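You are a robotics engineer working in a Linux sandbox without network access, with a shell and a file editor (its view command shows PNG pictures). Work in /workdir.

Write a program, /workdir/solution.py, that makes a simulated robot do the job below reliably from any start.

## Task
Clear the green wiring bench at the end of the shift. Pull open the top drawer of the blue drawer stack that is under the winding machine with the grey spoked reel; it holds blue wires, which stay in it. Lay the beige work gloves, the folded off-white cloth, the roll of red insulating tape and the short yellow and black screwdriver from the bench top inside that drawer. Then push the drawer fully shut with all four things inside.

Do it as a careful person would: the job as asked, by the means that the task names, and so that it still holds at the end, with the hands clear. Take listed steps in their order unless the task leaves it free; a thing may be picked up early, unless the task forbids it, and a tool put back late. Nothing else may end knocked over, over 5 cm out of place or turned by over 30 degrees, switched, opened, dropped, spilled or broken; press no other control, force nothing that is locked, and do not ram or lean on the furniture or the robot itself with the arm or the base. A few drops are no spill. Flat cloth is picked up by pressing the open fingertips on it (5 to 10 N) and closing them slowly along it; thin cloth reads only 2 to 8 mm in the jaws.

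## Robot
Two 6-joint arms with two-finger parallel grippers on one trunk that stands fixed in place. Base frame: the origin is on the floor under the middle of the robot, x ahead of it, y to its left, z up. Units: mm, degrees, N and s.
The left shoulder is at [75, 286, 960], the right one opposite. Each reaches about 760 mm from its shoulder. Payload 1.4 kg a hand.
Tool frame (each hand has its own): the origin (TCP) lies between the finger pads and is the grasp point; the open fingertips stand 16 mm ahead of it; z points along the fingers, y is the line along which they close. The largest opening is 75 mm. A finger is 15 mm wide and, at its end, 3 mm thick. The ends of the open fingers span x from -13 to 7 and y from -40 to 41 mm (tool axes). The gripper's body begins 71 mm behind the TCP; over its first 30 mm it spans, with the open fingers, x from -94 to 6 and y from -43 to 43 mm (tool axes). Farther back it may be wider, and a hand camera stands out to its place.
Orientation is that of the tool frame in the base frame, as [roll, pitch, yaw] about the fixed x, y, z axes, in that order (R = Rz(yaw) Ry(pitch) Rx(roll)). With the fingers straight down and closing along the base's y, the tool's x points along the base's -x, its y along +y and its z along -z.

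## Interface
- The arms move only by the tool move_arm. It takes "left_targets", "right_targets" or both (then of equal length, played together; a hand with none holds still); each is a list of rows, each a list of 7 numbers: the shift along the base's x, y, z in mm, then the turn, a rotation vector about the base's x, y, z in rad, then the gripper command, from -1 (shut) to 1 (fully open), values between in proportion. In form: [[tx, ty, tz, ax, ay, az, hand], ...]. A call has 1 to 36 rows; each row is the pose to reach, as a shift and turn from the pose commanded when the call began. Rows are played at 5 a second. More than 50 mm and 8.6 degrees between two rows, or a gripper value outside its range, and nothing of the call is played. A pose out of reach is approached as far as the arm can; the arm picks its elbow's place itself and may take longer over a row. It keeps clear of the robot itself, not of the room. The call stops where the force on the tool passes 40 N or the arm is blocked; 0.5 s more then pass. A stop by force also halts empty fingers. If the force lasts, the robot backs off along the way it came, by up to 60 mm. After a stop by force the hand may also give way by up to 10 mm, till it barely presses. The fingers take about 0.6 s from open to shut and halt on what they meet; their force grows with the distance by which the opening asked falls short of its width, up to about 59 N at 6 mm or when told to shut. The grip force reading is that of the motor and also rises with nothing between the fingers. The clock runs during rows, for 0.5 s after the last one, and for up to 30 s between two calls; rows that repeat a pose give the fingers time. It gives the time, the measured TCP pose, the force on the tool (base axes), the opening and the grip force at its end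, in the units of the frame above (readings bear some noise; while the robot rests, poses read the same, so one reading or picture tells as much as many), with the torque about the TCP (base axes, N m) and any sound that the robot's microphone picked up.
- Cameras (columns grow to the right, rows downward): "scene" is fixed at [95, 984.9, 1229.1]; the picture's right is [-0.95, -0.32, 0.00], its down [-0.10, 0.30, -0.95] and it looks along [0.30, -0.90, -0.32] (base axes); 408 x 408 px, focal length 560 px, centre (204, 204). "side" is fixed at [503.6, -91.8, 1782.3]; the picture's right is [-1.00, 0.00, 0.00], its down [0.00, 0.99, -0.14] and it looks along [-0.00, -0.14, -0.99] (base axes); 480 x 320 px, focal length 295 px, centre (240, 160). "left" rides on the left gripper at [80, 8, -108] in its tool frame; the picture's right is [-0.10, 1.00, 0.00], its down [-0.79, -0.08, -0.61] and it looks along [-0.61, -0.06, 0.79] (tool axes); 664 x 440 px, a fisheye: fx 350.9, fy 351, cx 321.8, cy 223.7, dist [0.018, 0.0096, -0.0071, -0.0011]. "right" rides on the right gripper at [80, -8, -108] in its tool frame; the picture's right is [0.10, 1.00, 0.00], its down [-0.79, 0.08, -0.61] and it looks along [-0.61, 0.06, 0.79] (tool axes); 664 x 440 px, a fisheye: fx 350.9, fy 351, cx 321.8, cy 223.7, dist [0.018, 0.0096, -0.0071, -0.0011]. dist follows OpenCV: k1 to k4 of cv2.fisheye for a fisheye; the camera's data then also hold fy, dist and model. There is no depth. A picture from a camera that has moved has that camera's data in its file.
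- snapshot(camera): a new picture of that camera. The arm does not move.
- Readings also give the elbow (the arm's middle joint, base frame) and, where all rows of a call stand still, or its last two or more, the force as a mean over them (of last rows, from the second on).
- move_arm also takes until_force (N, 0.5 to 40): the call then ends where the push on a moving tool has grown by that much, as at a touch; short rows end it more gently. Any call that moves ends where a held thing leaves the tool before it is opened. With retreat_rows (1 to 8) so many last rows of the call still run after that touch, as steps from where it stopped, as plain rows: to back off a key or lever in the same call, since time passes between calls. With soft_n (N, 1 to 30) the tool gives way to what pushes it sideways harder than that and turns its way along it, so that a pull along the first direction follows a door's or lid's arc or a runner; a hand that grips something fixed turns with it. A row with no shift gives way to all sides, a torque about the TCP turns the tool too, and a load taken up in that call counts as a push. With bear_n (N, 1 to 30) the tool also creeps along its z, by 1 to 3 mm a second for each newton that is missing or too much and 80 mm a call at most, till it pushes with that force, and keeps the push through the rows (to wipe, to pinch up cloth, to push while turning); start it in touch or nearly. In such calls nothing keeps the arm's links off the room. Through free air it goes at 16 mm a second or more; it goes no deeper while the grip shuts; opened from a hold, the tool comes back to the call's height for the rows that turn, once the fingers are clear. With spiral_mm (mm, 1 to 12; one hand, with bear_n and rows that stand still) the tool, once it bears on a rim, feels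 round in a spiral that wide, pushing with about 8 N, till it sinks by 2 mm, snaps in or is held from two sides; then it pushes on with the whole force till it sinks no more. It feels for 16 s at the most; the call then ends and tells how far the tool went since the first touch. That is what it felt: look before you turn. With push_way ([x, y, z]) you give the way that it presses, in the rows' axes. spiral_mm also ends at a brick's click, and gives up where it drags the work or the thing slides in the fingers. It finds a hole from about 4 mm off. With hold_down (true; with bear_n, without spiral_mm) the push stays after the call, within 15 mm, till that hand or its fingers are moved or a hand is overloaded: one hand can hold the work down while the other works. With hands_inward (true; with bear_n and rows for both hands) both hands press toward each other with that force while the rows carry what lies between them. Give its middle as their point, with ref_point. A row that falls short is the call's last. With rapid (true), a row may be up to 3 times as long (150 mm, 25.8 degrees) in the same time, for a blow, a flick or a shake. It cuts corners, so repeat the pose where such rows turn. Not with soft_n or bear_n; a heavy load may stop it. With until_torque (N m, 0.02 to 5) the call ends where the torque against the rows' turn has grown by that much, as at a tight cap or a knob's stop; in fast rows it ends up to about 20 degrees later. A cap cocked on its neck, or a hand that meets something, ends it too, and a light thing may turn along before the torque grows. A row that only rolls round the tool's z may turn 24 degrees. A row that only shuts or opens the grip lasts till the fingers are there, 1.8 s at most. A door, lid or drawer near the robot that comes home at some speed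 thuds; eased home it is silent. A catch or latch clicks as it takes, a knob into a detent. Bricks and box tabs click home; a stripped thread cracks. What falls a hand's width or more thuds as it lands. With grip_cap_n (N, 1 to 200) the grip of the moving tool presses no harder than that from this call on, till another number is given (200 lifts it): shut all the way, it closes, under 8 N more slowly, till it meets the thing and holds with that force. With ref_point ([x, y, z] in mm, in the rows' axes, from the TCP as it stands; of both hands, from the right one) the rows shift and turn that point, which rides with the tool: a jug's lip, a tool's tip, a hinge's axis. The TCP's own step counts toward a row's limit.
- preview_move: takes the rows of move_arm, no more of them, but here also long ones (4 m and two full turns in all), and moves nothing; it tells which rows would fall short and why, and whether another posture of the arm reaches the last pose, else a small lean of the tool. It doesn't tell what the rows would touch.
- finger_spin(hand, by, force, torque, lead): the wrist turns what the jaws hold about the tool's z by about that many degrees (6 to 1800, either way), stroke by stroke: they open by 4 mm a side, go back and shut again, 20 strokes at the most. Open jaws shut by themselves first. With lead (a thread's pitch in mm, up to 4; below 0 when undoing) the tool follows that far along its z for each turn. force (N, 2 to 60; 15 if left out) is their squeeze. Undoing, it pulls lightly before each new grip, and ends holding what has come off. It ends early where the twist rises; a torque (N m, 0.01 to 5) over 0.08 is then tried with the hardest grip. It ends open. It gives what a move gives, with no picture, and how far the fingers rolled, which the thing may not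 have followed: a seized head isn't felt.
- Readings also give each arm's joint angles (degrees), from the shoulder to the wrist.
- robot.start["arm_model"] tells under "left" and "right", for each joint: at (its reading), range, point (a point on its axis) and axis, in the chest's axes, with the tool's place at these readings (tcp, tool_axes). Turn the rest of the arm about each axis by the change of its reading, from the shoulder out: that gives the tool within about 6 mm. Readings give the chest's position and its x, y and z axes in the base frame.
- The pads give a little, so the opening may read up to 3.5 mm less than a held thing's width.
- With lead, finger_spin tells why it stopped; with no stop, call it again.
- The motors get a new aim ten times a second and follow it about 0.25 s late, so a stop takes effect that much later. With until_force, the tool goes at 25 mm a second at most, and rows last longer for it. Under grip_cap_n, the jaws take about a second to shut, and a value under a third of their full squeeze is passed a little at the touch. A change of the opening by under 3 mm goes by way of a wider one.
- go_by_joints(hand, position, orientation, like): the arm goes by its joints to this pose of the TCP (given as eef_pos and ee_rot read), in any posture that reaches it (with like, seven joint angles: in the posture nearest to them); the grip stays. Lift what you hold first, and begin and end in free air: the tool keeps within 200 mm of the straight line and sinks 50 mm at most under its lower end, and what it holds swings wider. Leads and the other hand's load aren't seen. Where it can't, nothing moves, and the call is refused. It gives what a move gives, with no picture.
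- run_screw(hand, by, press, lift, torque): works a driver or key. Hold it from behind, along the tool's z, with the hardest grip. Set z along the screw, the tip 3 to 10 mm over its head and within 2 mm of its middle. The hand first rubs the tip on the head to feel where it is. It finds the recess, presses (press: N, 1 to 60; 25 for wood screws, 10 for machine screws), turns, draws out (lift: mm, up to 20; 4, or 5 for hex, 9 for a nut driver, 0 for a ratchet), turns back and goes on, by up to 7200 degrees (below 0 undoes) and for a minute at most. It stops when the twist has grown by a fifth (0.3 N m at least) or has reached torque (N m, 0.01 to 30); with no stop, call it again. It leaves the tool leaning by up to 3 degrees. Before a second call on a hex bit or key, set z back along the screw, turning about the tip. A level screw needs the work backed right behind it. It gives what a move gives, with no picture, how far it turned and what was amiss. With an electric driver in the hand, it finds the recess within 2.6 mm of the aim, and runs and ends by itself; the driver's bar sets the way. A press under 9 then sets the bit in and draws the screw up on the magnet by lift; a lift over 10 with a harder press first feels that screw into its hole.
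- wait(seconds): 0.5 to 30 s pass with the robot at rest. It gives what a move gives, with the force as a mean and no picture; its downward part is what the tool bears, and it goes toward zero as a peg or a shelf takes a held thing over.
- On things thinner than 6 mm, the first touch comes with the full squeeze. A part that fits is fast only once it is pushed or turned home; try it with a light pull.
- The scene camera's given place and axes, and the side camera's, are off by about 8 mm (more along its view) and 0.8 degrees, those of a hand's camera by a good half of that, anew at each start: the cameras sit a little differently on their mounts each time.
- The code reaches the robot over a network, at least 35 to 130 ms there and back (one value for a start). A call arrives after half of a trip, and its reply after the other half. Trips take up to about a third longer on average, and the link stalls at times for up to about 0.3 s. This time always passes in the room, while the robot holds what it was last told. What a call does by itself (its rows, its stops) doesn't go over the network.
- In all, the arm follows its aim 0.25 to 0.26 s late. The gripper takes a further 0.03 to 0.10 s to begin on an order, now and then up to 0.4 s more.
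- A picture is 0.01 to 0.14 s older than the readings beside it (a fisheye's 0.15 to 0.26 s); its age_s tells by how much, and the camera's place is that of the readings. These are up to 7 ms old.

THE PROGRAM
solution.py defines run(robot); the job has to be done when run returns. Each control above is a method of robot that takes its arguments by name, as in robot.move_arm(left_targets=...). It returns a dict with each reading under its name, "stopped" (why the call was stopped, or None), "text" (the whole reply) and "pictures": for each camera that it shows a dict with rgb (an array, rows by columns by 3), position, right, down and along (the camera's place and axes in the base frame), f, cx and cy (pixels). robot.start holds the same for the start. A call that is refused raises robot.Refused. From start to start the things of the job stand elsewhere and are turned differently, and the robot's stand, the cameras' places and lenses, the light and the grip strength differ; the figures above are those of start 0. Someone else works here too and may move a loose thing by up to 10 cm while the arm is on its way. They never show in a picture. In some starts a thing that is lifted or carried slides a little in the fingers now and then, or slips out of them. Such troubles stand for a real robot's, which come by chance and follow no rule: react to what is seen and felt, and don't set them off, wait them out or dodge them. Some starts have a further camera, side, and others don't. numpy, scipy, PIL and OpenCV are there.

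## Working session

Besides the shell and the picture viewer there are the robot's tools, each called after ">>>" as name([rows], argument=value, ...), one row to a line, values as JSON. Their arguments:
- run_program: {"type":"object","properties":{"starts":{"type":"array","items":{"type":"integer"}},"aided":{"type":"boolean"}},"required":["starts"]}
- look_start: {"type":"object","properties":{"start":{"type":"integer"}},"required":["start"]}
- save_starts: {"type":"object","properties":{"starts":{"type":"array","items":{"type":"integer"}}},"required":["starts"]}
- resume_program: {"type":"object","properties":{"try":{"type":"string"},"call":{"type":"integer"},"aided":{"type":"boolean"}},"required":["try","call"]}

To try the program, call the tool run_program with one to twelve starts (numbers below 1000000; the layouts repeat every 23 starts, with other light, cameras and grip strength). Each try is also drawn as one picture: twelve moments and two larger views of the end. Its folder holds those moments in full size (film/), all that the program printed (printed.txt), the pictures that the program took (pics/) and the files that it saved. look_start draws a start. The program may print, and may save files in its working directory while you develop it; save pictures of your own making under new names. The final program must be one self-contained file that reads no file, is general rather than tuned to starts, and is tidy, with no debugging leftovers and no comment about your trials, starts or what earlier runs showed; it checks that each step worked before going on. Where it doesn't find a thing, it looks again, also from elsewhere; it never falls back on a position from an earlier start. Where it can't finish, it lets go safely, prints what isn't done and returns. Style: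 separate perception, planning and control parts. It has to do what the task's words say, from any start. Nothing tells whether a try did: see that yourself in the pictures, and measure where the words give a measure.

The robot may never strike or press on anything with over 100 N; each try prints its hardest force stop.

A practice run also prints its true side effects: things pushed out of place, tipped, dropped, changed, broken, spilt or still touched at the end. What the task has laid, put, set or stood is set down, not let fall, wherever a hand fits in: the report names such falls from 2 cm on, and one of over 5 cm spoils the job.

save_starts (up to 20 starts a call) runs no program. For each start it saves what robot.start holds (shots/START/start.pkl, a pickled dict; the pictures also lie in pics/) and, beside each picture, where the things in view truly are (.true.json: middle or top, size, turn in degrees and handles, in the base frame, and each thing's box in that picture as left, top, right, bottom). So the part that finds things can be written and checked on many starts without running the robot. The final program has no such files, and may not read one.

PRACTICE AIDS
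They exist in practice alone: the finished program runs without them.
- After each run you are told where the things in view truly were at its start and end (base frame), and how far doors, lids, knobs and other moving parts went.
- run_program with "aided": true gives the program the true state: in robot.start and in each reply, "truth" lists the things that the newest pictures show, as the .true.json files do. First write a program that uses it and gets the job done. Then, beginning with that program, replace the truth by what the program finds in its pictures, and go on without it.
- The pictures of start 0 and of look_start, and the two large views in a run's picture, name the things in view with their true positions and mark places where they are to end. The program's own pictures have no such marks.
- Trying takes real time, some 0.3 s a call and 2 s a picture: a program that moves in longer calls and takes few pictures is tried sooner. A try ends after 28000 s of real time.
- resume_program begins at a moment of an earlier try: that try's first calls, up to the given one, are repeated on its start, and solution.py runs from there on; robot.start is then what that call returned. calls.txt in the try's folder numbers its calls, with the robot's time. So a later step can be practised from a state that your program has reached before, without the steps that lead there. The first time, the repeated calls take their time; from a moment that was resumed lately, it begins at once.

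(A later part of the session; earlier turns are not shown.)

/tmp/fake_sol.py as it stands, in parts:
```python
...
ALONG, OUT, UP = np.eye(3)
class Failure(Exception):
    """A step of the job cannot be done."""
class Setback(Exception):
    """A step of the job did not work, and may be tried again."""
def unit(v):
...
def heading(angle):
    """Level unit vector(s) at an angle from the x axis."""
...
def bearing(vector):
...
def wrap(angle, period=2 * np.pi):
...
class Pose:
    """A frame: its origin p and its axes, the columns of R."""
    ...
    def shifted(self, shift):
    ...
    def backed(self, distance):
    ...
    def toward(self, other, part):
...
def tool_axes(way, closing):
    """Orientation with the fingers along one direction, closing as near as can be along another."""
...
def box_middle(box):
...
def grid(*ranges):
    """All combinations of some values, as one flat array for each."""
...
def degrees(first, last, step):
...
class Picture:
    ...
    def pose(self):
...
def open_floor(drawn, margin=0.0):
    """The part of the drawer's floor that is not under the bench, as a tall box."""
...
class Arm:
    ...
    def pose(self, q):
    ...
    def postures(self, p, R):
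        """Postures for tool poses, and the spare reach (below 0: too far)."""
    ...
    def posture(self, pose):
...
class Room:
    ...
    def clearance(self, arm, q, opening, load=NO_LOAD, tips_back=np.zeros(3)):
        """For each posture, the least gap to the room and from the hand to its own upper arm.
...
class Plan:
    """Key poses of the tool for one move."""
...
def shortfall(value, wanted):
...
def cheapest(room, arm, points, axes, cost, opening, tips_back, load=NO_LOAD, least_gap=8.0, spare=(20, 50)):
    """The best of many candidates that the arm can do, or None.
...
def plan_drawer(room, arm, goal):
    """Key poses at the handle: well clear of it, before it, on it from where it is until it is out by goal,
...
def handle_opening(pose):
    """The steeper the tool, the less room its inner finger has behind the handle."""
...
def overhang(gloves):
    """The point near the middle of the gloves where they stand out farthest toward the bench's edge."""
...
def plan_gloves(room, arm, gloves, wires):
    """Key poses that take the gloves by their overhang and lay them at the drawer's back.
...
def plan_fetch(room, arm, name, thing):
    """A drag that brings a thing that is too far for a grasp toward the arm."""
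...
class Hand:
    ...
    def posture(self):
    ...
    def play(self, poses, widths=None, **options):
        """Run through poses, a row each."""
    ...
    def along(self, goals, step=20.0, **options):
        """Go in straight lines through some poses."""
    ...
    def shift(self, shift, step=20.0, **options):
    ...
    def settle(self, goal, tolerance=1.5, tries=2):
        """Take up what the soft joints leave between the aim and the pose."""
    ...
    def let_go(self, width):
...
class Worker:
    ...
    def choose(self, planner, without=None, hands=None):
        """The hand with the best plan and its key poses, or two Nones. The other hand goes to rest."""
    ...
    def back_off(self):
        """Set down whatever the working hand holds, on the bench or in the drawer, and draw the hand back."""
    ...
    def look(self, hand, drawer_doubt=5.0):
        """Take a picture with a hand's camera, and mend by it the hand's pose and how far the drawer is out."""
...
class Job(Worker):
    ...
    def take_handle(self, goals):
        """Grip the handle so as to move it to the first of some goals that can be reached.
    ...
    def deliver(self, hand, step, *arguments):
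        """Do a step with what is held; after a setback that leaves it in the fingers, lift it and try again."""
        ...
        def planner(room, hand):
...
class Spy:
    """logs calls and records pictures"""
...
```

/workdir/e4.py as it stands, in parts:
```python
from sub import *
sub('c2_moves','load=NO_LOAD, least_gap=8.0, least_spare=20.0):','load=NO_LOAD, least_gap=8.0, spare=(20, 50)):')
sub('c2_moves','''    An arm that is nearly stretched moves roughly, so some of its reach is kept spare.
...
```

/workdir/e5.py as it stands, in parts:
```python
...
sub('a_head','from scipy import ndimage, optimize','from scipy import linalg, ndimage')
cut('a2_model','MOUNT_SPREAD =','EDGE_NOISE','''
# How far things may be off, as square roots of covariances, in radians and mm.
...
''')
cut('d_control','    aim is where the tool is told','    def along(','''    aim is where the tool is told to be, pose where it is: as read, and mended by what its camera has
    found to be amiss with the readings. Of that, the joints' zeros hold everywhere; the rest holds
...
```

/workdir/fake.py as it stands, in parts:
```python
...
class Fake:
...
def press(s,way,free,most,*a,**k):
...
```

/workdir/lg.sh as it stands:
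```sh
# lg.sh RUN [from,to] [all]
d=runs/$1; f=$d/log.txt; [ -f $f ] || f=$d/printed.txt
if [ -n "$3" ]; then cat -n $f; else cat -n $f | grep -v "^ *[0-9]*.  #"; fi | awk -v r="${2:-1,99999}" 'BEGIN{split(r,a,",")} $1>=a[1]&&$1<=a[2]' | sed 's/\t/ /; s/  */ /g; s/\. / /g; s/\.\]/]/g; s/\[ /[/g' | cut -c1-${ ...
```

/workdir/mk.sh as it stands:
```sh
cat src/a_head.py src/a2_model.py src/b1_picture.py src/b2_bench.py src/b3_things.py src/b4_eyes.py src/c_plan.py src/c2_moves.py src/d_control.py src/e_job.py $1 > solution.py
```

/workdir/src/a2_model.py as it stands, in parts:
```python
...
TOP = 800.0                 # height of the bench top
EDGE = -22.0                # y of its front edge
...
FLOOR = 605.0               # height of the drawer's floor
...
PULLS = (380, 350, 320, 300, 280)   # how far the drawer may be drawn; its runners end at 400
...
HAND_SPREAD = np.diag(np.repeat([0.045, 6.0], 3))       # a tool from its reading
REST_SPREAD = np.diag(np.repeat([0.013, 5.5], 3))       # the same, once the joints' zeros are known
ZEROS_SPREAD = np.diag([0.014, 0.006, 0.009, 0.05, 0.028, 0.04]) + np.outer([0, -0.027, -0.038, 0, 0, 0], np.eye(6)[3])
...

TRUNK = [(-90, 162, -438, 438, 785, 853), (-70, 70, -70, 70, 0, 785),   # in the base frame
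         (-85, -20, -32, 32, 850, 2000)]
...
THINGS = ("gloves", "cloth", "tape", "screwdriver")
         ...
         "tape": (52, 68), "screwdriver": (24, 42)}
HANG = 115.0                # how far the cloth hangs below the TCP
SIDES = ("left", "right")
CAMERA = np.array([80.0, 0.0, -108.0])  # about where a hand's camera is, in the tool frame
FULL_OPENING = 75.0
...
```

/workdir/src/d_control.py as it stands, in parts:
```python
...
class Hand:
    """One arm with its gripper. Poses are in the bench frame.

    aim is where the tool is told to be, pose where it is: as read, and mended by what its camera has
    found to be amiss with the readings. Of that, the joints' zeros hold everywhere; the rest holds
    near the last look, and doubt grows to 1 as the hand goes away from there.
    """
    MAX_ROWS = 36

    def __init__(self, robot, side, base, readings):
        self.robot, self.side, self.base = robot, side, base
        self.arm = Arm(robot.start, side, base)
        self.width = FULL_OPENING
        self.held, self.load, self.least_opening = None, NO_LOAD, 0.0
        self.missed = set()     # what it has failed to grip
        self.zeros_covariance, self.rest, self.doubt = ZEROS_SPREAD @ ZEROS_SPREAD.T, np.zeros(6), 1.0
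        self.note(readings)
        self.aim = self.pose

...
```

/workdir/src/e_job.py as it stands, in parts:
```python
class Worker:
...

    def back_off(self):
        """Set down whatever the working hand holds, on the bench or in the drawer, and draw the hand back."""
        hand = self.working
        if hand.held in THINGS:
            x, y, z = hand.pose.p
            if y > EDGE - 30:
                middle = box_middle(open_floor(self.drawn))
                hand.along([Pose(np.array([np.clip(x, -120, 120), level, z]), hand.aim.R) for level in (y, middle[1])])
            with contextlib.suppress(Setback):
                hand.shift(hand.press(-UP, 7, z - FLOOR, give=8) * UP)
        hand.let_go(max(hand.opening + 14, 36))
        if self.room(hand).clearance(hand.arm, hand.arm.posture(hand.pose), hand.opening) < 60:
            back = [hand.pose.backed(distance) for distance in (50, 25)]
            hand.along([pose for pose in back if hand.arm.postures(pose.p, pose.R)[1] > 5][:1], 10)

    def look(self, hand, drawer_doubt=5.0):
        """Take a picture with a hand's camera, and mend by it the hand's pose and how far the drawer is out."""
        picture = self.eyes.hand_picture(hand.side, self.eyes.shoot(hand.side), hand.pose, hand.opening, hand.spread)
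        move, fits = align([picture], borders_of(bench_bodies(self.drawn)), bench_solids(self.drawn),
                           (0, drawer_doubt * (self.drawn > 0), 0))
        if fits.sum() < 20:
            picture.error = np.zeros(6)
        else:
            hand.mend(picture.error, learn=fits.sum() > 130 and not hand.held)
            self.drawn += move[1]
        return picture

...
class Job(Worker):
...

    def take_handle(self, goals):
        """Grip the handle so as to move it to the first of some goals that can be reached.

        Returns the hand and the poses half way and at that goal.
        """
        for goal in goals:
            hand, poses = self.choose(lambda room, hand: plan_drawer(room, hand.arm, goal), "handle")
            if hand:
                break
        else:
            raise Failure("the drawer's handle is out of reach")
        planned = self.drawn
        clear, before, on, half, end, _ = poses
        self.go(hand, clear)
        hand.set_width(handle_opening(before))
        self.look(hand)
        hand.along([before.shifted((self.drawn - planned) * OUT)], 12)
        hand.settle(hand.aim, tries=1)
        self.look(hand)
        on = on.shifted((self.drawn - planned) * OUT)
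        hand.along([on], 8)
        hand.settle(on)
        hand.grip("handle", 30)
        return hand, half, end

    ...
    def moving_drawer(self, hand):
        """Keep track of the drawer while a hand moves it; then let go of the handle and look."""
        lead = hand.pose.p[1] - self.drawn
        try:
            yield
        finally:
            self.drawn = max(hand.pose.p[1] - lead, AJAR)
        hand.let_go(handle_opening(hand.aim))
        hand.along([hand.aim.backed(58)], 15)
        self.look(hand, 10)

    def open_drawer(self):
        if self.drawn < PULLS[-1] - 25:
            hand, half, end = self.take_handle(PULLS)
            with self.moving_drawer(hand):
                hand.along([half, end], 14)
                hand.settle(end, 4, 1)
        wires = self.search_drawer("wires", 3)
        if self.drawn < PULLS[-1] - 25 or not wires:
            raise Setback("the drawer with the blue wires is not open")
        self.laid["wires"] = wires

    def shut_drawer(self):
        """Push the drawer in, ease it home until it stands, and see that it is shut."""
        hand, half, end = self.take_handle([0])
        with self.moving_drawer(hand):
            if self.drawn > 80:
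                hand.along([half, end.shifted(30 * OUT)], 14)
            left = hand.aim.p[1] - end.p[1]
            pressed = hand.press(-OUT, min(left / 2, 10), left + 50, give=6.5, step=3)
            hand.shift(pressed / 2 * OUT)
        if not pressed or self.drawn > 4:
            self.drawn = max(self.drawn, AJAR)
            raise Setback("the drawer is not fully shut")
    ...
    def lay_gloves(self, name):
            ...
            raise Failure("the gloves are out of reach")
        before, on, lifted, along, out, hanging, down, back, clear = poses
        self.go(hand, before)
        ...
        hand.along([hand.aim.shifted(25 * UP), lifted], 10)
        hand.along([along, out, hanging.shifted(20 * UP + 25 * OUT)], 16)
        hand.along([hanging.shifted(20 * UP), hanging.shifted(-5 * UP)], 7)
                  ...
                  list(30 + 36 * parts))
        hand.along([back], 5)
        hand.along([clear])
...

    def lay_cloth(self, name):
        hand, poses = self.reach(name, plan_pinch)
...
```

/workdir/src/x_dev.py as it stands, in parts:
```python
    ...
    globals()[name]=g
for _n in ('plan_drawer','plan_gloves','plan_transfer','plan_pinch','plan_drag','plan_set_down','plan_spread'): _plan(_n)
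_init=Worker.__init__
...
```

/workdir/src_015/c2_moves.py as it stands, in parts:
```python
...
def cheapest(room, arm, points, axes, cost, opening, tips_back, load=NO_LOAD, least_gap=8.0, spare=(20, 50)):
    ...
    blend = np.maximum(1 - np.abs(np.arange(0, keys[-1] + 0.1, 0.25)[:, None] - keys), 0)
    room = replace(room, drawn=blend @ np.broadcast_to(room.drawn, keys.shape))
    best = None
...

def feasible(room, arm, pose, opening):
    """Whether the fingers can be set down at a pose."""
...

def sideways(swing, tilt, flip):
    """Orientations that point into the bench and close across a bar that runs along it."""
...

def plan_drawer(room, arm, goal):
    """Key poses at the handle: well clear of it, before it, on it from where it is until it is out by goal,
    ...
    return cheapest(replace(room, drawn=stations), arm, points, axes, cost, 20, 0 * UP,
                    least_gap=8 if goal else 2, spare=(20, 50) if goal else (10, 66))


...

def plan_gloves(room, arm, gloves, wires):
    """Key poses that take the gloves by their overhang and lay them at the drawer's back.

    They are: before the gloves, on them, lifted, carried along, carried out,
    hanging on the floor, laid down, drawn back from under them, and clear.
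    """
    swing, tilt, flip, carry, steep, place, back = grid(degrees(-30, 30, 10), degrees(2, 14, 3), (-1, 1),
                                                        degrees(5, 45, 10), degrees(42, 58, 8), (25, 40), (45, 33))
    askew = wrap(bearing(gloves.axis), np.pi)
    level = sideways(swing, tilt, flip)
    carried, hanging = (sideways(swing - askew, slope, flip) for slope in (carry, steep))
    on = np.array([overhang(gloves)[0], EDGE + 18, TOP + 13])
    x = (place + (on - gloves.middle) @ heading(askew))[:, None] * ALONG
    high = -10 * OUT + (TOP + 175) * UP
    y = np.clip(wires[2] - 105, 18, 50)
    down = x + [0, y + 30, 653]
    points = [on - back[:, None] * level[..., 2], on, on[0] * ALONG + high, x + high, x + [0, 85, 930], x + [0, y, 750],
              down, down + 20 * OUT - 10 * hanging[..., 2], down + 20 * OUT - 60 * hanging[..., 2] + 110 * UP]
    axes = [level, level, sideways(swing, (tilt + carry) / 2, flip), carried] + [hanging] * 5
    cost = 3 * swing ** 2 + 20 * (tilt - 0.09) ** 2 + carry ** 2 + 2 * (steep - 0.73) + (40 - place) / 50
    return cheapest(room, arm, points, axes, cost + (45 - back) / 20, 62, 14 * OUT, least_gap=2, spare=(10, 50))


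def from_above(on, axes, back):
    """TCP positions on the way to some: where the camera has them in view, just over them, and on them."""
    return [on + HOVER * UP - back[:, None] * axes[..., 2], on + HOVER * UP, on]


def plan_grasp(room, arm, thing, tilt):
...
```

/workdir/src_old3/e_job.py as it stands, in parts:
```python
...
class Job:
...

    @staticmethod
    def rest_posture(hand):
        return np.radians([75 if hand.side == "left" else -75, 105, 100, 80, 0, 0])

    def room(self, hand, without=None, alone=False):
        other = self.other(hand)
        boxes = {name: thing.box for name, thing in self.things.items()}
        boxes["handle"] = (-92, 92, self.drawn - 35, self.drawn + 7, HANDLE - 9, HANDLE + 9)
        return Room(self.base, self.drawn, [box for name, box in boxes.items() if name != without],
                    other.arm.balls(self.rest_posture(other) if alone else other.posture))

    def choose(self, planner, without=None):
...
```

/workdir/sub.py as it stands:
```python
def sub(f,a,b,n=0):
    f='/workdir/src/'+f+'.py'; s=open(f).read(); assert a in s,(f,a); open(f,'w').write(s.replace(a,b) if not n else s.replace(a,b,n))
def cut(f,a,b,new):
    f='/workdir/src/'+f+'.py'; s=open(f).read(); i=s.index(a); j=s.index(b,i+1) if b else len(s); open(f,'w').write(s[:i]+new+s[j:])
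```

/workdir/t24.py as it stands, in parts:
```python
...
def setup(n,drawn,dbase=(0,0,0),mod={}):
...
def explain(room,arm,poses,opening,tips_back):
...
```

```bash
cd /workdir && for r in 015_start65 015_start51 015_start56; do echo $r; sh lg.sh $r 1,900 all 220 | awk '/-- shut_drawer/{f=1} f' | awk '/grip handle/{g=1} g' | head -22; done
```

```text
015_start65
 247 grip handle 11.8
 248 #186 328s l n25 d=[0 -332 0] p=[-1.5 46.5 697.7] F=[0.4 6.1 5.9] o=11.5 g=28 
 249 #187 329s l n2 d=[0 -10 0] p=[-1.8 36.5 697.9] F=[-1.1 8.8 5.5] o=11.5 g=28 
 250 #188 330s l n2 d=[-0 -3 0] p=[-1.3 34.6 697.7] F=[-1.4 10.9 6.9] o=11.5 g=28 
 251 #189 331s l n2 d=[-0 -3 0] p=[-1.7 30.9 698 ] F=[-1.9 7.9 5.4] o=11.5 g=28 
 252 #190 332s l n2 d=[-0 -3 0] p=[-1.4 28.2 697.9] F=[-3 8.7 5.4] o=11.5 g=28 
 253 #191 333s l n2 d=[-0 -3 0] p=[-1.6 24.4 698.1] F=[-2.2 8.5 4.6] o=11.5 g=28 
 254 #192 334s l n2 d=[-0 -3 0] p=[-1.4 22.1 698.3] F=[-1.3 9 4.9] o=11.5 g=28 
 255 #193 335s l n2 d=[-0 -3 0] p=[-1.5 19.1 697.9] F=[-2.3 12.5 8.5] o=11.5 g=28 
 256 #194 336s l n2 d=[-0 -3 0] p=[-1.1 16.1 698.1] F=[-2.3 9.5 4.9] o=11.5 g=28 
 257 #195 337s l n2 d=[-0 -3 0] p=[-1.1 13.3 698.1] F=[-1.2 8.9 4.8] o=11.5 g=28 
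 258 #196 338s l n2 d=[-0 -3 0] p=[-1.3 9.5 698.3] F=[-2.6 9.9 4.9] o=11.5 g=28 
 259 #197 339s l n2 d=[-0 -3 0] p=[-1.3 6.7 698.5] F=[-0.6 9 5.5] o=11.5 g=28 
 260 #198 340s l n2 d=[-0 -3 0] p=[-1.5 3.8 698.2] F=[-1.6 9 6 ] o=11.5 g=28 
 261 #199 341s l n2 d=[-0 -3 0] p=[-1.3 0.4 698.5] F=[-1.5 9.3 5.4] o=11.5 g=28 
 262 #200 342s l n2 d=[-0 -3 0] p=[-1.3 -2.4 698.3] F=[-1.3 9.2 6.2] o=11.5 g=27 
 263 #201 343s l n2 d=[-0 -3 0] p=[-1.3 -5.3 698.5] F=[-1.5 9 5.4] o=11.5 g=27 
 264 ! #202 344s l n2 d=[-0 -3 0] p=[-1.3 -8.4 698.8] F=[-2.1 9.1 4.6] o=11.5 g=28 heard:thud
 265 #203 345s l n2 d=[-0 -3 0] p=[-1.2 -8.9 698 ] F=[-6.6 19.3 10.2] o=11.5 g=28 
 266 #204 346s l n2 d=[-0 -3 0] p=[-1.4 -9.4 698 ] F=[-4.5 18.6 9 ] o=11.5 g=28 
 267 #205 347s l n2 d=[-0 -3 0] p=[-1.3 -9.6 697.9] F=[-3.4 20.5 10.7] o=11.5 g=27 
 268 press 7.9 [2.2 -20.5 699.7] aim [0 -34 699]
015_start51
 254 grip handle 11.5
 255 #190 339s l n25 d=[-0 -342.4 0 ] p=[32.6 39.1 710.6] F=[-2.8 6.9 7.6] o=11.3 g=29 
 256 #191 340s l n2 d=[-0 -10 0] p=[32 28.2 711 ] F=[-4.8 9.6 6.4] o=11.3 g=29 
 257 #192 341s l n2 d=[0 -3 0] p=[32 25.4 710.8] F=[-2.5 8.3 7.1] o=11.3 g=28 
 258 #193 342s l n2 d=[0 -3 0] p=[31.6 22.9 711.2] F=[-2.3 8.7 7.5] o=11.3 g=29 
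 259 #194 343s l n2 d=[0 -3 0] p=[31.6 20.3 711 ] F=[-2.3 8.6 6.5] o=11.3 g=29 
 260 #195 344s l n2 d=[0 -3 0] p=[31.4 17.2 711 ] F=[-2 9.6 6.6] o=11.3 g=29 
 261 #196 345s l n2 d=[0 -3 0] p=[31.6 14.4 711.1] F=[-2.7 8.1 7.4] o=11.3 g=29 
 262 #197 346s l n2 d=[0 -3 0] p=[31.5 11.3 711.1] F=[-3 8.4 7.4] o=11.3 g=29 
 263 #198 347s l n2 d=[0 -3 0] p=[31.4 8.2 711.3] F=[-2.8 9.8 6.3] o=11.3 g=29 
 264 #199 348s l n2 d=[0 -3 0] p=[31.6 3.8 711.1] F=[-2.5 8.5 7.8] o=11.3 g=29 
 265 #200 349s l n2 d=[0 -3 0] p=[31.6 0.7 711.3] F=[-3.3 8.5 6.4] o=11.3 g=29 
 266 #201 350s l n2 d=[0 -3 0] p=[31.4 -2.2 711.4] F=[-3.5 10.6 6.9] o=11.3 g=29 
 267 #202 351s l n2 d=[0 -3 0] p=[31 -3 710.9] F=[-4 14.3 11.6] o=11.3 g=29 
 268 #203 352s l n2 d=[0 -3 0] p=[30.9 -3.4 710.7] F=[-4.2 16.1 11 ] o=11.3 g=29 
 269 #204 353s l n2 d=[0 -3 0] p=[30.8 -3.6 710.4] F=[-4 17.4 10.4] o=11.3 g=28 
 270 press 7.6 [24.6 -13.4 710.1] aim [35 -19 699]
 271 #205 354s l n1 d=[-0 3.8 0 ] p=[31 -3.9 710.6] F=[-0.4 6.2 7.7] o=11.3 g=29 
 272 #206 355s l n3 d=[0 0 0] p=[41 -5.1 702.4] F=[-0.3 3.1 3.7] o=55.8 g=0 
 273 #207 357s l n4 d=[0 49.7 29.9] p=[38.3 47.1 717.3] F=[0 -1.4 -0.8] o=55.8 g=0 
 274 look 28 #208 l at [35 47 702] fits [345 179] d [3.5 -1.5 -0.6] [2.8 9.4 -15 ] sum [3.7 2.6 -1 ] [-3.4 -0.4 -15.3] drawn 0.6 1.4
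 275 #209 364s l n29 d=[30.3 668.9 276.3] p=[74.6 713.4 1002.9] F=[2.7 1.6 2.5] o=55.8 g=0 
015_start56
 429 grip handle 11.3
 430 #300 522s l n26 d=[-0 -341.4 0 ] p=[32.4 37.6 716.7] F=[-4.8 11.8 9.4] o=10.9 g=26 
 431 #301 524s l n2 d=[-0 -10 0] p=[32.9 28 717.1] F=[-2.6 8.7 7 ] o=10.9 g=27 
 432 #302 524s l n2 d=[-0 -3 0] p=[32.9 24.1 717.1] F=[-3.5 9 8.4] o=10.9 g=26 
 433 #303 525s l n2 d=[-0 -3 0] p=[32.7 21.7 717.1] F=[-3.8 8.5 6.6] o=10.9 g=26 
 434 #304 526s l n2 d=[-0 -3 0] p=[32.6 18.3 717.1] F=[-1.5 5.8 5.4] o=10.9 g=26 
 435 #305 527s l n2 d=[-0 -3 0] p=[32.7 15.2 717.2] F=[-4.6 10 7.7] o=10.9 g=26 
 436 #306 528s l n2 d=[-0 -3 0] p=[32.9 12.5 717.3] F=[-3.4 8.8 7.1] o=10.9 g=26 
 437 #307 529s l n2 d=[-0 -3 0] p=[33.1 9.4 717.2] F=[-5.5 11.9 10.5] o=10.9 g=27 
 438 #308 530s l n2 d=[-0 -3 0] p=[32.7 6 717.6] F=[-3.5 9 8.5] o=10.9 g=26 
 439 #309 531s l n2 d=[-0 -3 0] p=[32.6 3.7 717.6] F=[-3.9 9.7 8.5] o=10.9 g=26 
 440 #310 532s l n2 d=[-0 -3 0] p=[32.4 -0.4 717.6] F=[-3.4 10.3 6.9] o=10.9 g=26 
 441 #311 533s l n2 d=[-0 -3 0] p=[32.5 -2.9 717.6] F=[-2.5 9.2 6.2] o=10.9 g=27 
 442 #312 534s l n2 d=[-0 -3 0] p=[32.4 -6 717.7] F=[-4.4 10.1 7.6] o=10.9 g=26 
 443 #313 536s l n2 d=[-0 -3 0] p=[32.5 -7.5 717.4] F=[-4.7 13.1 9 ] o=10.9 g=27 
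 444 #314 537s l n2 d=[-0 -3 0] p=[31.9 -8.3 716.8] F=[-4.5 12.5 8.7] o=10.9 g=27 
 445 #315 538s l n2 d=[-0 -3 0] p=[30.9 -9.1 716 ] F=[-4.4 14.9 12 ] o=10.9 g=27 
 446 #316 538s l n2 d=[-0 -3 0] p=[30.1 -9.8 715.4] F=[-4.6 16.1 13.5] o=10.9 g=26 
 447 press 6.8 [17.1 -17.3 710.9] aim [35 -25 699]
 448 #317 539s l n1 d=[0 3.4 0 ] p=[30.6 -10 715.6] F=[-0.7 6.7 10.5] o=10.9 g=26 
 449 #318 541s l n3 d=[0 0 0] p=[44.4 -8.7 705.5] F=[-0.3 5.2 5.5] o=55.4 g=0 
 450 #319 542s l n4 d=[-0 45.7 35.7] p=[46.1 33.6 727.5] F=[2.7 -6.1 -5.2] o=55.8 g=0 
```

```bash
cd /workdir && cat > e6.py <<'EOF'
from sub import *
sub('d_control','self.rest','self.remnant')
sub('d_control','the rest holds\n    near','the remnant holds\n    near')
sub('d_control','REST_SPREAD','REMNANT_SPREAD'); 
sub('a2_model','REST_SPREAD = np.diag(np.repeat([0.013, 5.5], 3))       #','REMNANT_SPREAD = np.diag(np.repeat([0.013, 5.5], 3))    #')
sub('a2_model','TRUNK = [(-90, 162, -438, 438, 785, 853), (-70, 70, -70, 70, 0, 785),   # in the base frame','TRUNK = [(-90, 175, -438, 438, 778, 860), (-70, 70, -70, 70, 0, 785),   # in the base frame')
sub('a2_model','''HANG = 115.0                # how far the cloth hangs below the TCP
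''','''HANG = 115.0                # how far the cloth hangs below the TCP
GLOVES_SPAN = 140.0         # how far the gloves stand out ahead of it
''')
cut('c2_moves','def plan_gloves','def from_above','''def plan_gloves(room, arm, gloves, wires):
    """Key poses that take the gloves by their overhang and lay them at the drawer's back.

    They are: before the gloves, on them, lifted, carried along, carried out, lowered past the
    bench's edge, standing on the floor, laid down, drawn back from under them, and clear.
    """
    swing, tilt, flip, carry, steep, place, back, gap = grid(
        degrees(-30, 30, 10), degrees(2, 14, 3), (-1, 1), degrees(5, 45, 10), degrees(42, 58, 8),
        (25, 40), (45, 33), (40, 25, 12))
    askew = wrap(bearing(gloves.axis), np.pi)
    level = sideways(swing, tilt, flip)
    carried, hanging = (sideways(swing - askew, slope, flip) for slope in (carry, steep))
    on = np.array([overhang(gloves)[0], EDGE + 18, TOP + 13])
    x = (place + (on - gloves.middle) @ heading(askew))[:, None] * ALONG
    high = -10 * OUT + (TOP + 175) * UP
    out = x + (EDGE + gap + GLOVES_SPAN * np.cos(steep))[:, None] * OUT
    y = np.clip(wires[2] - 105, 18, 50)
    down = x + [0, y + 30, 653]
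    points = [on - back[:, None] * level[..., 2], on, on[0] * ALONG + high, x + high, out + 935 * UP, out + 835 * UP,
              x + [0, y, 750], down, down + 20 * OUT - 10 * hanging[..., 2],
              down + 20 * OUT - 60 * hanging[..., 2] + 110 * UP]
    axes = [level, level, sideways(swing, (tilt + carry) / 2, flip), carried] + [hanging] * 6
    cost = 3 * swing ** 2 + 20 * (tilt - 0.09) ** 2 + carry ** 2 + 2 * (steep - 0.73)
    cost += (40 - place) / 50 + (45 - back) / 20 + 3 * shortfall(gap, 40)
    return cheapest(room, arm, points, axes, cost, 62, 14 * OUT, least_gap=2, spare=(10, 50))


''')
sub('c2_moves','''def sideways(''','''def plan_escape(room, arm, pose, opening):
    """A short step, backward if that can be, that gets the hand out of a tight place."""
    shifts = 45 * unit(np.stack(grid(*[(-1, -0.5, 0, 0.5, 1)] * 3), -1))
    return cheapest(room, arm, [pose.p + shifts / 2, pose.p + shifts], [pose.R] * 2, shifts @ pose.R[:, 2] / 15,
                    opening, 0 * UP, least_gap=-25, spare=(5, 0))


def sideways(''')
cut('e_job','    def back_off','    def look(','''    def back_off(self):
        """Set down whatever the working hand holds, on the bench or in the drawer, and draw the hand back."""
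        hand = self.working
        if hand.held in THINGS:
            x, y, z = hand.pose.p
            ground = TOP if y < EDGE - 30 else FLOOR
            if ground == FLOOR:
                middle = box_middle(open_floor(self.drawn))
                hand.along([Pose(np.array([np.clip(x, -120, 120), level, z]), hand.aim.R) for level in (y, middle[1])])
            free = z - ground - {"gloves": GLOVES_SPAN, "cloth": HANG}.get(hand.held, 60)
            with contextlib.suppress(Setback):
                hand.shift(hand.press(-UP, max(free, 7), z - ground, give=8) * UP)
        hand.let_go(max(hand.opening + 14, 36))
        room = self.room(hand)
        plan = plan_escape(room, hand.arm, hand.pose, hand.opening)
        if plan and room.clearance(hand.arm, hand.posture, hand.opening) < 60:
            hand.play(plan.poses)

''')
sub('e_job','''        hand.let_go(handle_opening(hand.aim))
        hand.along([hand.aim.backed(58)], 15)
''','''        on = hand.pose
        hand.let_go(min(handle_opening(on), 42))
        hand.settle(on, 4, 1)
        hand.along([on.backed(58)], 15)
''')
sub('e_job','''                hand.along([half, end], 14)
                hand.settle(end, 4, 1)
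''','''                hand.along([half, end], 14)
                lag = (end.p[1] - hand.pose.p[1]) * OUT
                hand.shift(lag)
                hand.shift(-lag)
''')
sub('e_job','''            hand.shift(pressed / 2 * OUT)
''','')
sub('e_job','before, on, lifted, along, out, hanging, down, back, clear = poses','before, on, lifted, along, out, low, standing, down, back, clear = poses')
cut('e_job','''        hand.along([along, out, hanging''','''        hand.along([back], 5)''','''        hand.along([along], 16)
        self.deliver(hand, self.stand_gloves, out, low, standing)
        start, parts = hand.aim, np.linspace(0, 1, 15)[1:]
        hand.held = None        # they slide from the opening fingers as these go down
        hand.play([start.toward(down, part).shifted(12 * np.sin(np.pi * part) * OUT) for part in parts],
                  list(30 + 36 * parts))
''')
sub('e_job','''    def lay_cloth(self, name):''','''    @staticmethod
    def stand_gloves(hand, out, low, standing):
        """Lower the gloves past the bench's edge until their far side stands on the drawer's floor."""
        for poses in ([out], [low, standing.shifted(20 * UP)]):
            hand.along(poses, 14)
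            hand.settle(poses[-1], 6, 1)
        hand.shift(-25 * UP, 7)
        if hand.pose.gap(standing)[0] > 22:
            raise Setback("the gloves did not get down into the drawer")

    def lay_cloth(self, name):''')
EOF
python e6.py && python fake.py "[]" && (OMP_NUM_THREADS=1 python fake.py "[2,3,8,0,1,4]" "{}" x > /tmp/a.txt &  OMP_NUM_THREADS=1 python fake.py "[15,18,6,12,19,20]" "{}" x >/tmp/b.txt; wait); cat /tmp/a.txt /tmp/b.txt | sed -f f.sed
```

```text
2 16s the dr's handle is out of reach | Not done: the dr is not open, and nothing is laid in it | clock 0
3 179s dr 3.7 s75 | gl 7.1 s85 | gl 7.1 s85 | pinch 2.2 s90 | spread 2.5 s60 [ 20 54 656.] | transfer 2.4 s48 | sd 2.1 s132 [-110 75 622.] | transfer 3.5 s210 | sd 3.2 s45 [110 120 622.] | dr 3.7 s75 | OK | clock 206
8 127s dr 7.3 s40 | gl 7.1 s57 | gl 7.1 s57 | pinch 2.3 s43 | spread 1.5 s121 [-26 100 656.] | transfer 2.1 s58 | sd 1.8 s211 [-90 120 622.] | transfer 2.6 s150 | sd 2.0 s152 [-130 60 625.] | dr 7.0 s51 | dr 16.9 s16 | OK | clock 222
0 22s dr 0.7 s49 | gl 1.2 s49 | gl 1.2 s49 | pinch 1.8 s68 | spread 2.5 s49 [-56 100 656.] | drag 3.8 s36 | now at [-86.6 -79.7 0 ] | transfer 3.9 s49 | sd 3.6 s42 [-110 120 622.] | transfer 7.0 s216 | sd 5.4 s49 [-70 240 630.] | dr 0.7 s75 | dr 13.1 s44 | OK | clock 209
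1 22s dr 1.0 s53 | dr 5.1 s29 | gl 0.9 s52 | gl 0.9 s52 | pinch 2.2 s45 | spread 2.0 s55 [-11 100 656.] | drag 5.6 s31 | now at [ -71.2 -100.7 0 ] | transfer 2.0 s43 | sd 1.6 s73 [-90 120 622.] | transfer 3.3 s216 | sd 3.0 s72 [-70 60 622.] | dr 1.5 s53 | dr 5.5 s69 | OK | clock 225
4 24s dr 1.3 s71 | gl 1.1 s77 | gl 1.1 s77 | pinch 1.8 s80 | spread 2.0 s54 [-11 100 656.] | transfer 2.1 s42 | sd 1.6 s70 [-90 120 622.] | transfer 5.5 s170 | sd 5.3 s62 [-90 240 628.] | dr 1.3 s71 | dr 13.6 s21 | OK | clock 201
15 16s the dr's handle is out of reach | Not done: the dr is not open, and nothing is laid in it | clock 0
18 16s the dr's handle is out of reach | Not done: the dr is not open, and nothing is laid in it | clock 0
6 21s dr 0.6 s48 | dr 4.6 s51 | gl 1.0 s51 | gl 1.0 s51 | pinch 2.7 s36 | spread 2.8 s39 [-56 100 656.] | drag 15.8 s7 | now at [-118 -94.6 0 ] | transfer 3.9 s44 | sd 3.5 s44 [-110 135 622.] | transfer 5.9 s171 | sd 5.5 s47 [-90 270 630.] | dr 1.6 s55 | dr 5.3 s51 | OK | clock 227
12 30s dr 0.3 s46 | gl 1.2 s47 | gl 1.2 s47 | pinch 1.9 s50 | spread 7.2 s25 [-86 100 656.] | drag 5.1 s38 | now at [-134.1 -86.1 0 ] | drag 1.2 s47 | now at [-174.1 -86.1 0 ] | transfer 9.1 s48 | sd 9.0 s23 [-90 270 628.] | transfer 10.0 s238 | sd 9.7 s24 [-90 45 628.] | dr 0.5 s69 | OK | clock 224
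19 24s dr 0.7 s49 | gl 1.2 s49 | gl 1.2 s49 | pinch 1.8 s68 | spread 2.5 s49 [-56 100 656.] | drag 5.7 s33 | now at [-78.5 -73 0 ] | transfer 4.0 s44 | sd 3.6 s42 [-110 120 622.] | transfer 6.2 s179 | sd 5.7 s47 [-50 255 630.] | dr 0.7 s75 | dr 13.1 s44 | OK | clock 213
20 23s dr 2.5 s32 | dr 4.2 s94 | gl 2.0 s32 | gl 2.0 s32 | pinch 3.1 s46 | spread 1.6 s109 [ 35 146 656.] | drag 3.3 s45 | now at [ -7.7 -98.4 0 ] | transfer 2.0 s44 | sd 1.5 s162 [-90 120 622.] | transfer 2.5 s109 | sd 1.8 s99 [-130 60 625.] | dr 5.4 s32 | dr 4.2 s94 | OK | clock 226
```

```bash
cd /workdir && cat t24.py | head -30; cat > t32.py <<'EOF'
import sys
sys.argv=['x','[]','{}','x']
exec(open('fake.py').read().split("if __name__")[0])
import io
for n in (2,8,3):
    with contextlib.redirect_stdout(io.StringIO()): job=Job(Spy(Fake(n)))
    print(n,job.base.p,np.degrees(bearing(job.base.R[:,0])))
    for m in (0,4,8,13):
        TRUNK[0]=(-90,162+m,-438,438,785-m/2,853+m/2); out=[]
        for pull in PULLS+(260,):
            with contextlib.redirect_stdout(io.StringIO()):
                P=[(h.side[0],plan_drawer(job.room(h,'handle',True),h.arm,pull)) for h in job.hands]
            out.append(f"{pull}:"+','.join(f"{s}{p.cost:.1f}" for s,p in P if p))
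        print('  ',m,*out)
EOF
time python t32.py
```

```text
import sys
sys.argv=['x','[]','{}','x']
exec(open('fake.py').read().split("if __name__")[0])
def setup(n,drawn,dbase=(0,0,0),mod={}):
    global MOD
    MOD=mod
    import io
    with contextlib.redirect_stdout(io.StringIO()):
        spy=Spy(Fake(n)); spy.base=spy.base.shifted(np.array(dbase,float)); j=Job(spy)
    j.drawn=drawn; j.sight(None,THINGS); j.laid['wires']=(-142,142,drawn-212,drawn-106,FLOOR,611)
    return j
def explain(room,arm,poses,opening,tips_back):
    out=[]
    for i,(a,b) in enumerate(zip(poses,poses[1:])):
        for t in (0,.25,.5,.75):
            P=a.toward(b,t); q=arm.posture(P)
            balls=arm.balls(q,opening); balls[-6:,:3]+=tips_back
            g=room.gaps(balls); k=np.argmin(g+np.r_[[-5]*10,[0]*(len(g)-10)])
            out.append(f"{i+t:.2f}:{room.clearance(arm,q,opening,NO_LOAD,tips_back):.0f}(b{k})")
    print(' '.join(out))
if __name__=='__main__':
  for n in (3,8,2):
    j=setup(n,366 if n!=2 else 276)
    for h in j.hands:
        room=j.room(h,'gloves',True)
        p=plan_gloves(room,h.arm,j.things['gloves'],j.laid['wires'])
        if p: explain(room,h.arm,p.poses,62,14*OUT); print([P.p.round() for P in p.poses]); print(np.degrees([h.arm.posture(P) for P in p.poses]).round())
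2 [-190.  531.    0.] -90.0
   0 380: 350: 320: 300: 280:l4.8,r5.9 260:l3.5,r4.0
   4 380: 350: 320: 300: 280:l4.8,r5.9 260:l3.5,r4.1
   8 380: 350: 320: 300: 280:l5.3,r6.1 260:l4.1,r4.8
   13 380: 350: 320: 300: 280: 260:l4.4,r5.0
8 [-240.4  480.8    0. ] -45.0
   0 380:l4.2 350:l2.3,r8.5 320:l1.0,r4.1 300:l0.9,r2.6 280:l0.6,r1.6 260:l0.6,r0.9
   4 380:l4.8 350:l2.6,r8.5 320:l1.1,r4.2 300:l0.9,r3.1 280:l0.8,r2.0 260:l0.6,r1.1
   8 380:l5.7 350:l3.1,r8.5 320:l1.5,r4.8 300:l0.9,r3.4 280:l0.9,r2.1 260:l0.6,r1.3
   13 380:l7.3 350:l3.4,r8.5 320:l1.8,r5.4 300:l1.1,r4.1 280:l0.9,r2.6 260:l0.7,r1.6
3 [-289.9  431.3    0. ] -45.0
   0 380:l4.7 350:l2.6 320:l1.6,r6.4 300:l0.9,r4.6 280:l0.8,r2.7 260:l0.6,r1.6
   4 380:l4.7 350:l3.0 320:l1.6,r6.5 300:l1.1,r4.8 280:l0.8,r2.9 260:l0.7,r1.8
   8 380:l5.0 350:l3.0 320:l1.9,r6.6 300:l1.2,r5.3 280:l0.9,r3.8 260:l0.7,r2.0
   13 380: 350:l3.7 320:l2.1,r6.9 300:l1.6,r5.4 280:l0.9,r4.2 260:l0.8,r2.5
real	3m22.818s
user	3m3.977s
sys	0m18.934s
```

```bash
cd /workdir && cat > e7.py <<'EOF'
from sub import *
sub('a2_model','(-90, 175, -438, 438, 778, 860)','(-90, 171, -438, 438, 780, 858)')
cut('c2_moves','    room = replace(room, drawn=blend @','def feasible','''    drawn = blend @ np.broadcast_to(room.drawn, keys.shape)
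    best = None
    for some in np.split(order, np.r_[60, 200, 500:len(order):1000]):
        if not len(some) or best and cost[some[0]] > best.cost:
            break
        q = arm.postures(blend @ p[some], tool_axes(blend @ R[some, ..., 2], blend @ R[some, ..., 1]))[0]
        states, index = np.unique(np.c_[np.vstack(q), np.tile(drawn, len(q))].round(5), axis=0, return_inverse=True)
        gaps = replace(room, drawn=states[:, 6]).clearance(arm, states[:, :6], opening, load, tips_back)
        gaps = gaps[index].reshape(len(some), -1).min(1)
        total = np.where(gaps >= least_gap, cost[some] + 8 * shortfall(gaps, 35), np.inf)
        if total.min() < (best.cost if best else np.inf):
            i = some[np.argmin(total)]
            best = Plan([Pose(*pose) for pose in zip(p[i], R[i])], total.min())
    return best


''')
sub('c2_moves','least_gap=8 if goal else 2, spare=(20, 50) if goal else (10, 66))\n','''least_gap=4 if goal else 2, spare=(20, 50) if goal else (10, 66))


def plan_pull(room, arm):
    """The plan that draws the drawer out far, but not so far that the arm gets into a tight place."""
    best = None
    for goal in PULLS:
        penalty = (PULLS[0] - goal) / 15
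        plan = plan_drawer(room, arm, goal) if not best or penalty < best.cost else None
        if plan and (not best or plan.cost + penalty < best.cost):
            best = Plan(plan.poses, plan.cost + penalty)
    return best
''')
cut('e_job','    def take_handle','        planned = self.drawn','''    def take_handle(self, planner):
        """Grip the handle. Returns the hand, and its poses half way and at the end of the drawer's move."""
        hand, poses = self.choose(lambda room, hand: planner(room, hand.arm), "handle")
        if not hand:
            raise Failure("the drawer's handle is out of reach")
''')
sub('e_job','self.take_handle(PULLS)','self.take_handle(plan_pull)')
sub('e_job','self.take_handle([0])','self.take_handle(plan_drawer)')
sub('c2_moves','def plan_drawer(room, arm, goal):','def plan_drawer(room, arm, goal=0):')
sub('x_dev',"for _n in ('plan_drawer',","for _n in ('plan_pull','plan_drawer',")
EOF
python e7.py && python fake.py "[]" && (OMP_NUM_THREADS=1 python fake.py "[2,3,8,0,1,4]" "{}" x > /tmp/a.txt &  OMP_NUM_THREADS=1 python fake.py "[15,18,6,12,19,20]" "{}" x >/tmp/b.txt; wait); cat /tmp/a.txt /tmp/b.txt | sed -f f.sed
```

```text
2 55s pull 12.0 s173 | pull 13.2 s54 | gl 2.8 s63 | gl 2.8 s63 | the cloth is out of reach | transfer 3.6 s66 | sd 3.3 s110 [-110 30 622.] | transfer 9.0 s36 | sd 6.8 s33 [-30 120 627.] | drag 9.4 s29 | now at [-420 -139 3.1] | pinch 5.2 s27 | spread 7.3 s43 [-10 121 656.] | dr 5.3 s173 | dr 6.9 s54 | OK | clock 220
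3 72s pull 5.0 s67 | pull 10.4 s93 | gl 5.7 s85 | gl 5.7 s85 | pinch 2.2 s90 | spread 2.5 s60 [ 20 54 656.] | transfer 2.4 s48 | sd 2.1 s132 [-110 75 622.] | transfer 3.5 s210 | sd 3.2 s45 [110 120 622.] | dr 3.0 s67 | dr 12.9 s29 | OK | clock 206
8 51s pull 5.3 s75 | pull 8.7 s88 | gl 5.7 s55 | gl 5.7 s55 | pinch 2.3 s43 | spread 2.4 s121 [-26 100 656.] | transfer 2.2 s66 | sd 1.9 s176 [-110 90 622.] | transfer 4.2 s150 | sd 3.5 s124 [-130 210 625.] | dr 3.3 s75 | dr 7.8 s56 | OK | clock 215
0 25s pull 0.7 s49 | pull 7.7 s47 | gl 1.2 s49 | gl 1.2 s49 | pinch 1.8 s68 | spread 2.5 s49 [-56 100 656.] | drag 3.8 s36 | now at [-86.6 -79.7 0 ] | transfer 3.9 s49 | sd 3.6 s42 [-110 120 622.] | transfer 7.2 s209 | sd 6.2 s37 [-50 240 628.] | dr 0.7 s69 | dr 10.6 s44 | OK | clock 209
1 25s pull 0.8 s45 | pull 4.9 s54 | gl 0.9 s52 | gl 0.9 s52 | pinch 2.2 s45 | spread 2.0 s55 [-11 100 656.] | drag 5.6 s31 | now at [ -71.2 -100.7 0 ] | transfer 2.0 s43 | sd 1.6 s73 [-90 120 622.] | transfer 3.3 s216 | sd 3.0 s72 [-70 60 622.] | dr 1.4 s63 | dr 5.3 s68 | OK | clock 225
4 27s pull 1.3 s71 | pull 8.2 s54 | gl 1.1 s77 | gl 1.1 s77 | pinch 1.8 s80 | spread 2.0 s54 [-11 100 656.] | transfer 2.1 s42 | sd 1.6 s70 [-90 120 622.] | transfer 5.5 s170 | sd 5.3 s62 [-90 240 628.] | dr 1.3 s71 | dr 13.6 s21 | OK | clock 201
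15 50s pull 12.0 s173 | pull 13.2 s54 | gl 2.8 s63 | gl 2.8 s63 | the cloth is out of reach | transfer 3.6 s48 | sd 3.3 s110 [-110 30 622.] | transfer 10.9 s29 | sd 6.4 s39 [-10 120 629.] | drag 9.4 s29 | now at [-420 -139 3.1] | pinch 5.1 s28 | spread 6.9 s44 [-10 121 656.] | dr 5.3 s173 | dr 6.9 s54 | OK | clock 227
18 48s pull 12.0 s173 | pull 13.2 s55 | gl 2.8 s63 | gl 2.8 s63 | drag 9.5 s28 | now at [-420 -139 3.1] | drag 1.3 s40 | now at [-420 -99 3.1] | pinch 3.5 s45 | spread 5.1 s44 [-10 121 656.] | transfer 3.9 s51 | sd 3.6 s119 [-130 75 622.] | transfer 9.3 s50 | sd 9.2 s43 [-10 135 628.] | dr 5.3 s173 | dr 6.9 s55 | OK | clock 261
6 28s pull 0.6 s48 | pull 4.5 s51 | gl 1.0 s51 | gl 1.0 s51 | pinch 2.7 s36 | spread 2.8 s39 [-56 100 656.] | drag 15.8 s7 | now at [-118 -94.6 0 ] | transfer 3.9 s44 | sd 3.5 s44 [-110 135 622.] | transfer 5.9 s171 | sd 5.5 s47 [-90 270 630.] | dr 1.6 s55 | dr 5.2 s51 | OK | clock 227
12 34s pull 0.3 s46 | pull 13.4 s20 | gl 1.2 s47 | gl 1.2 s47 | pinch 1.9 s50 | spread 7.2 s25 [-86 100 656.] | drag 5.1 s38 | now at [-134.1 -86.1 0 ] | drag 1.2 s47 | now at [-174.1 -86.1 0 ] | transfer 9.1 s48 | sd 9.0 s23 [-90 270 628.] | transfer 9.9 s238 | sd 9.7 s24 [-90 45 628.] | dr 0.4 s72 | OK | clock 225
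19 28s pull 0.7 s49 | pull 7.7 s47 | gl 1.2 s49 | gl 1.2 s49 | pinch 1.8 s68 | spread 2.5 s49 [-56 100 656.] | drag 5.7 s33 | now at [-78.5 -73 0 ] | transfer 4.0 s44 | sd 3.6 s42 [-110 120 622.] | transfer 6.2 s179 | sd 5.7 s47 [-50 255 630.] | dr 0.7 s69 | dr 10.6 s44 | OK | clock 213
20 26s pull 2.5 s32 | pull 3.6 s88 | gl 2.0 s32 | gl 2.0 s32 | pinch 3.1 s46 | spread 1.6 s109 [ 35 146 656.] | drag 3.3 s45 | now at [ -7.7 -98.4 0 ] | transfer 2.0 s44 | sd 1.5 s162 [-90 120 622.] | transfer 2.5 s109 | sd 1.8 s99 [-130 60 625.] | dr 5.4 s32 | dr 3.8 s92 | OK | clock 228
```

```bash
cd /workdir && cat > t33.py <<'EOF'
exec(open('t24.py').read().split("if __name__=='__main__':\n  for")[0])
for n in (2,18):
    j=setup(n,276); j.things.pop('gloves'); print({k:t.middle.round() for k,t in j.things.items()}, j.base.p)
    for drop in (0,1):
      if drop: j.things.pop('tape'); j.things.pop('screwdriver')
      for h in j.hands:
        room=j.room(h,'cloth',True)
        p=plan_fetch(room,h.arm,'cloth',j.things['cloth'])
        if p: print(h.side,p.cost); explain(room,h.arm,p.poses,0,10*UP); print([P.p.round() for P in p.poses]); print(np.degrees(h.arm.posture(p.poses[2])).round(),p.poses[2].R.round(2).tolist())
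        else: print(h.side,None)
EOF
python t33.py
```

```text
{'cloth': array([-420., -299.,  800.]), 'tape': array([ 22., -79., 800.]), 'screwdriver': array([-528., -109.,  800.])} [-190.  531.    0.]
left None
right None
left None
    plan_drag 9.4 s29 [-420.  -80.  876.] [  5.  57. 100. -13.  -9.  80.]
right 9.422956281492123
0.00:104(b35) 0.25:91(b35) 0.50:79(b35) 0.75:66(b35) 1.00:54(b35) 1.25:45(b35) 1.50:36(b35) 1.75:28(b35) 2.00:19(b35) 2.25:19(b35) 2.50:19(b35) 2.75:19(b35) 3.00:20(b35) 3.25:35(b35) 3.50:50(b35) 3.75:65(b35)
[array([-413., -154.,  901.]), array([-420., -240.,  851.]), array([-420., -240.,  816.]), array([-420.,  -80.,  816.]), array([-420.,  -80.,  876.])]
[ 4. 17. 38.  9. -8. 79.] [[0.97, 0.22, -0.07], [0.05, -0.5, -0.86], [-0.22, 0.84, -0.5]]
{'cloth': array([-420., -299.,  800.]), 'tape': array([ -8., -95., 800.]), 'screwdriver': array([-529.,  -78.,  800.])} [-190.  531.    0.]
left None
    plan_drag 9.5 s28 [-418.  -81.  876.] [  9.  57. 100. -11. -21.  88.]
right 9.533616638242378
0.00:100(b35) 0.25:87(b10) 0.50:73(b10) 0.75:62(b35) 1.00:54(b35) 1.25:45(b35) 1.50:36(b35) 1.75:28(b35) 2.00:19(b35) 2.25:19(b35) 2.50:19(b35) 2.75:19(b35) 3.00:20(b35) 3.25:35(b35) 3.50:46(b35) 3.75:59(b10)
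[array([-395., -157.,  901.]), array([-418., -241.,  851.]), array([-418., -241.,  816.]), array([-418.,  -81.,  816.]), array([-418.,  -81.,  876.])]
[  7.  17.  38.  11. -19.  86.] [[0.97, 0.13, -0.22], [-0.12, -0.53, -0.84], [-0.22, 0.84, -0.5]]
left None
    plan_drag 9.4 s29 [-420.  -80.  876.] [  5.  57. 100. -13.  -9.  80.]
right 9.389188475891567
0.00:104(b35) 0.25:91(b35) 0.50:79(b35) 0.75:66(b35) 1.00:54(b35) 1.25:45(b35) 1.50:36(b35) 1.75:28(b35) 2.00:19(b35) 2.25:19(b35) 2.50:19(b35) 2.75:19(b35) 3.00:20(b35) 3.25:35(b35) 3.50:50(b35) 3.75:65(b35)
[array([-413., -154.,  901.]), array([-420., -240.,  851.]), array([-420., -240.,  816.]), array([-420.,  -80.,  816.]), array([-420.,  -80.,  876.])]
[ 4. 17. 39.  9. -8. 79.] [[0.97, 0.22, -0.07], [0.05, -0.5, -0.86], [-0.22, 0.84, -0.5]]
```

```bash
cd /workdir && sh mk.sh src/x_dev.py && python -c "import ast;ast.parse(open('solution.py').read())"
```

```text
(no output)
```

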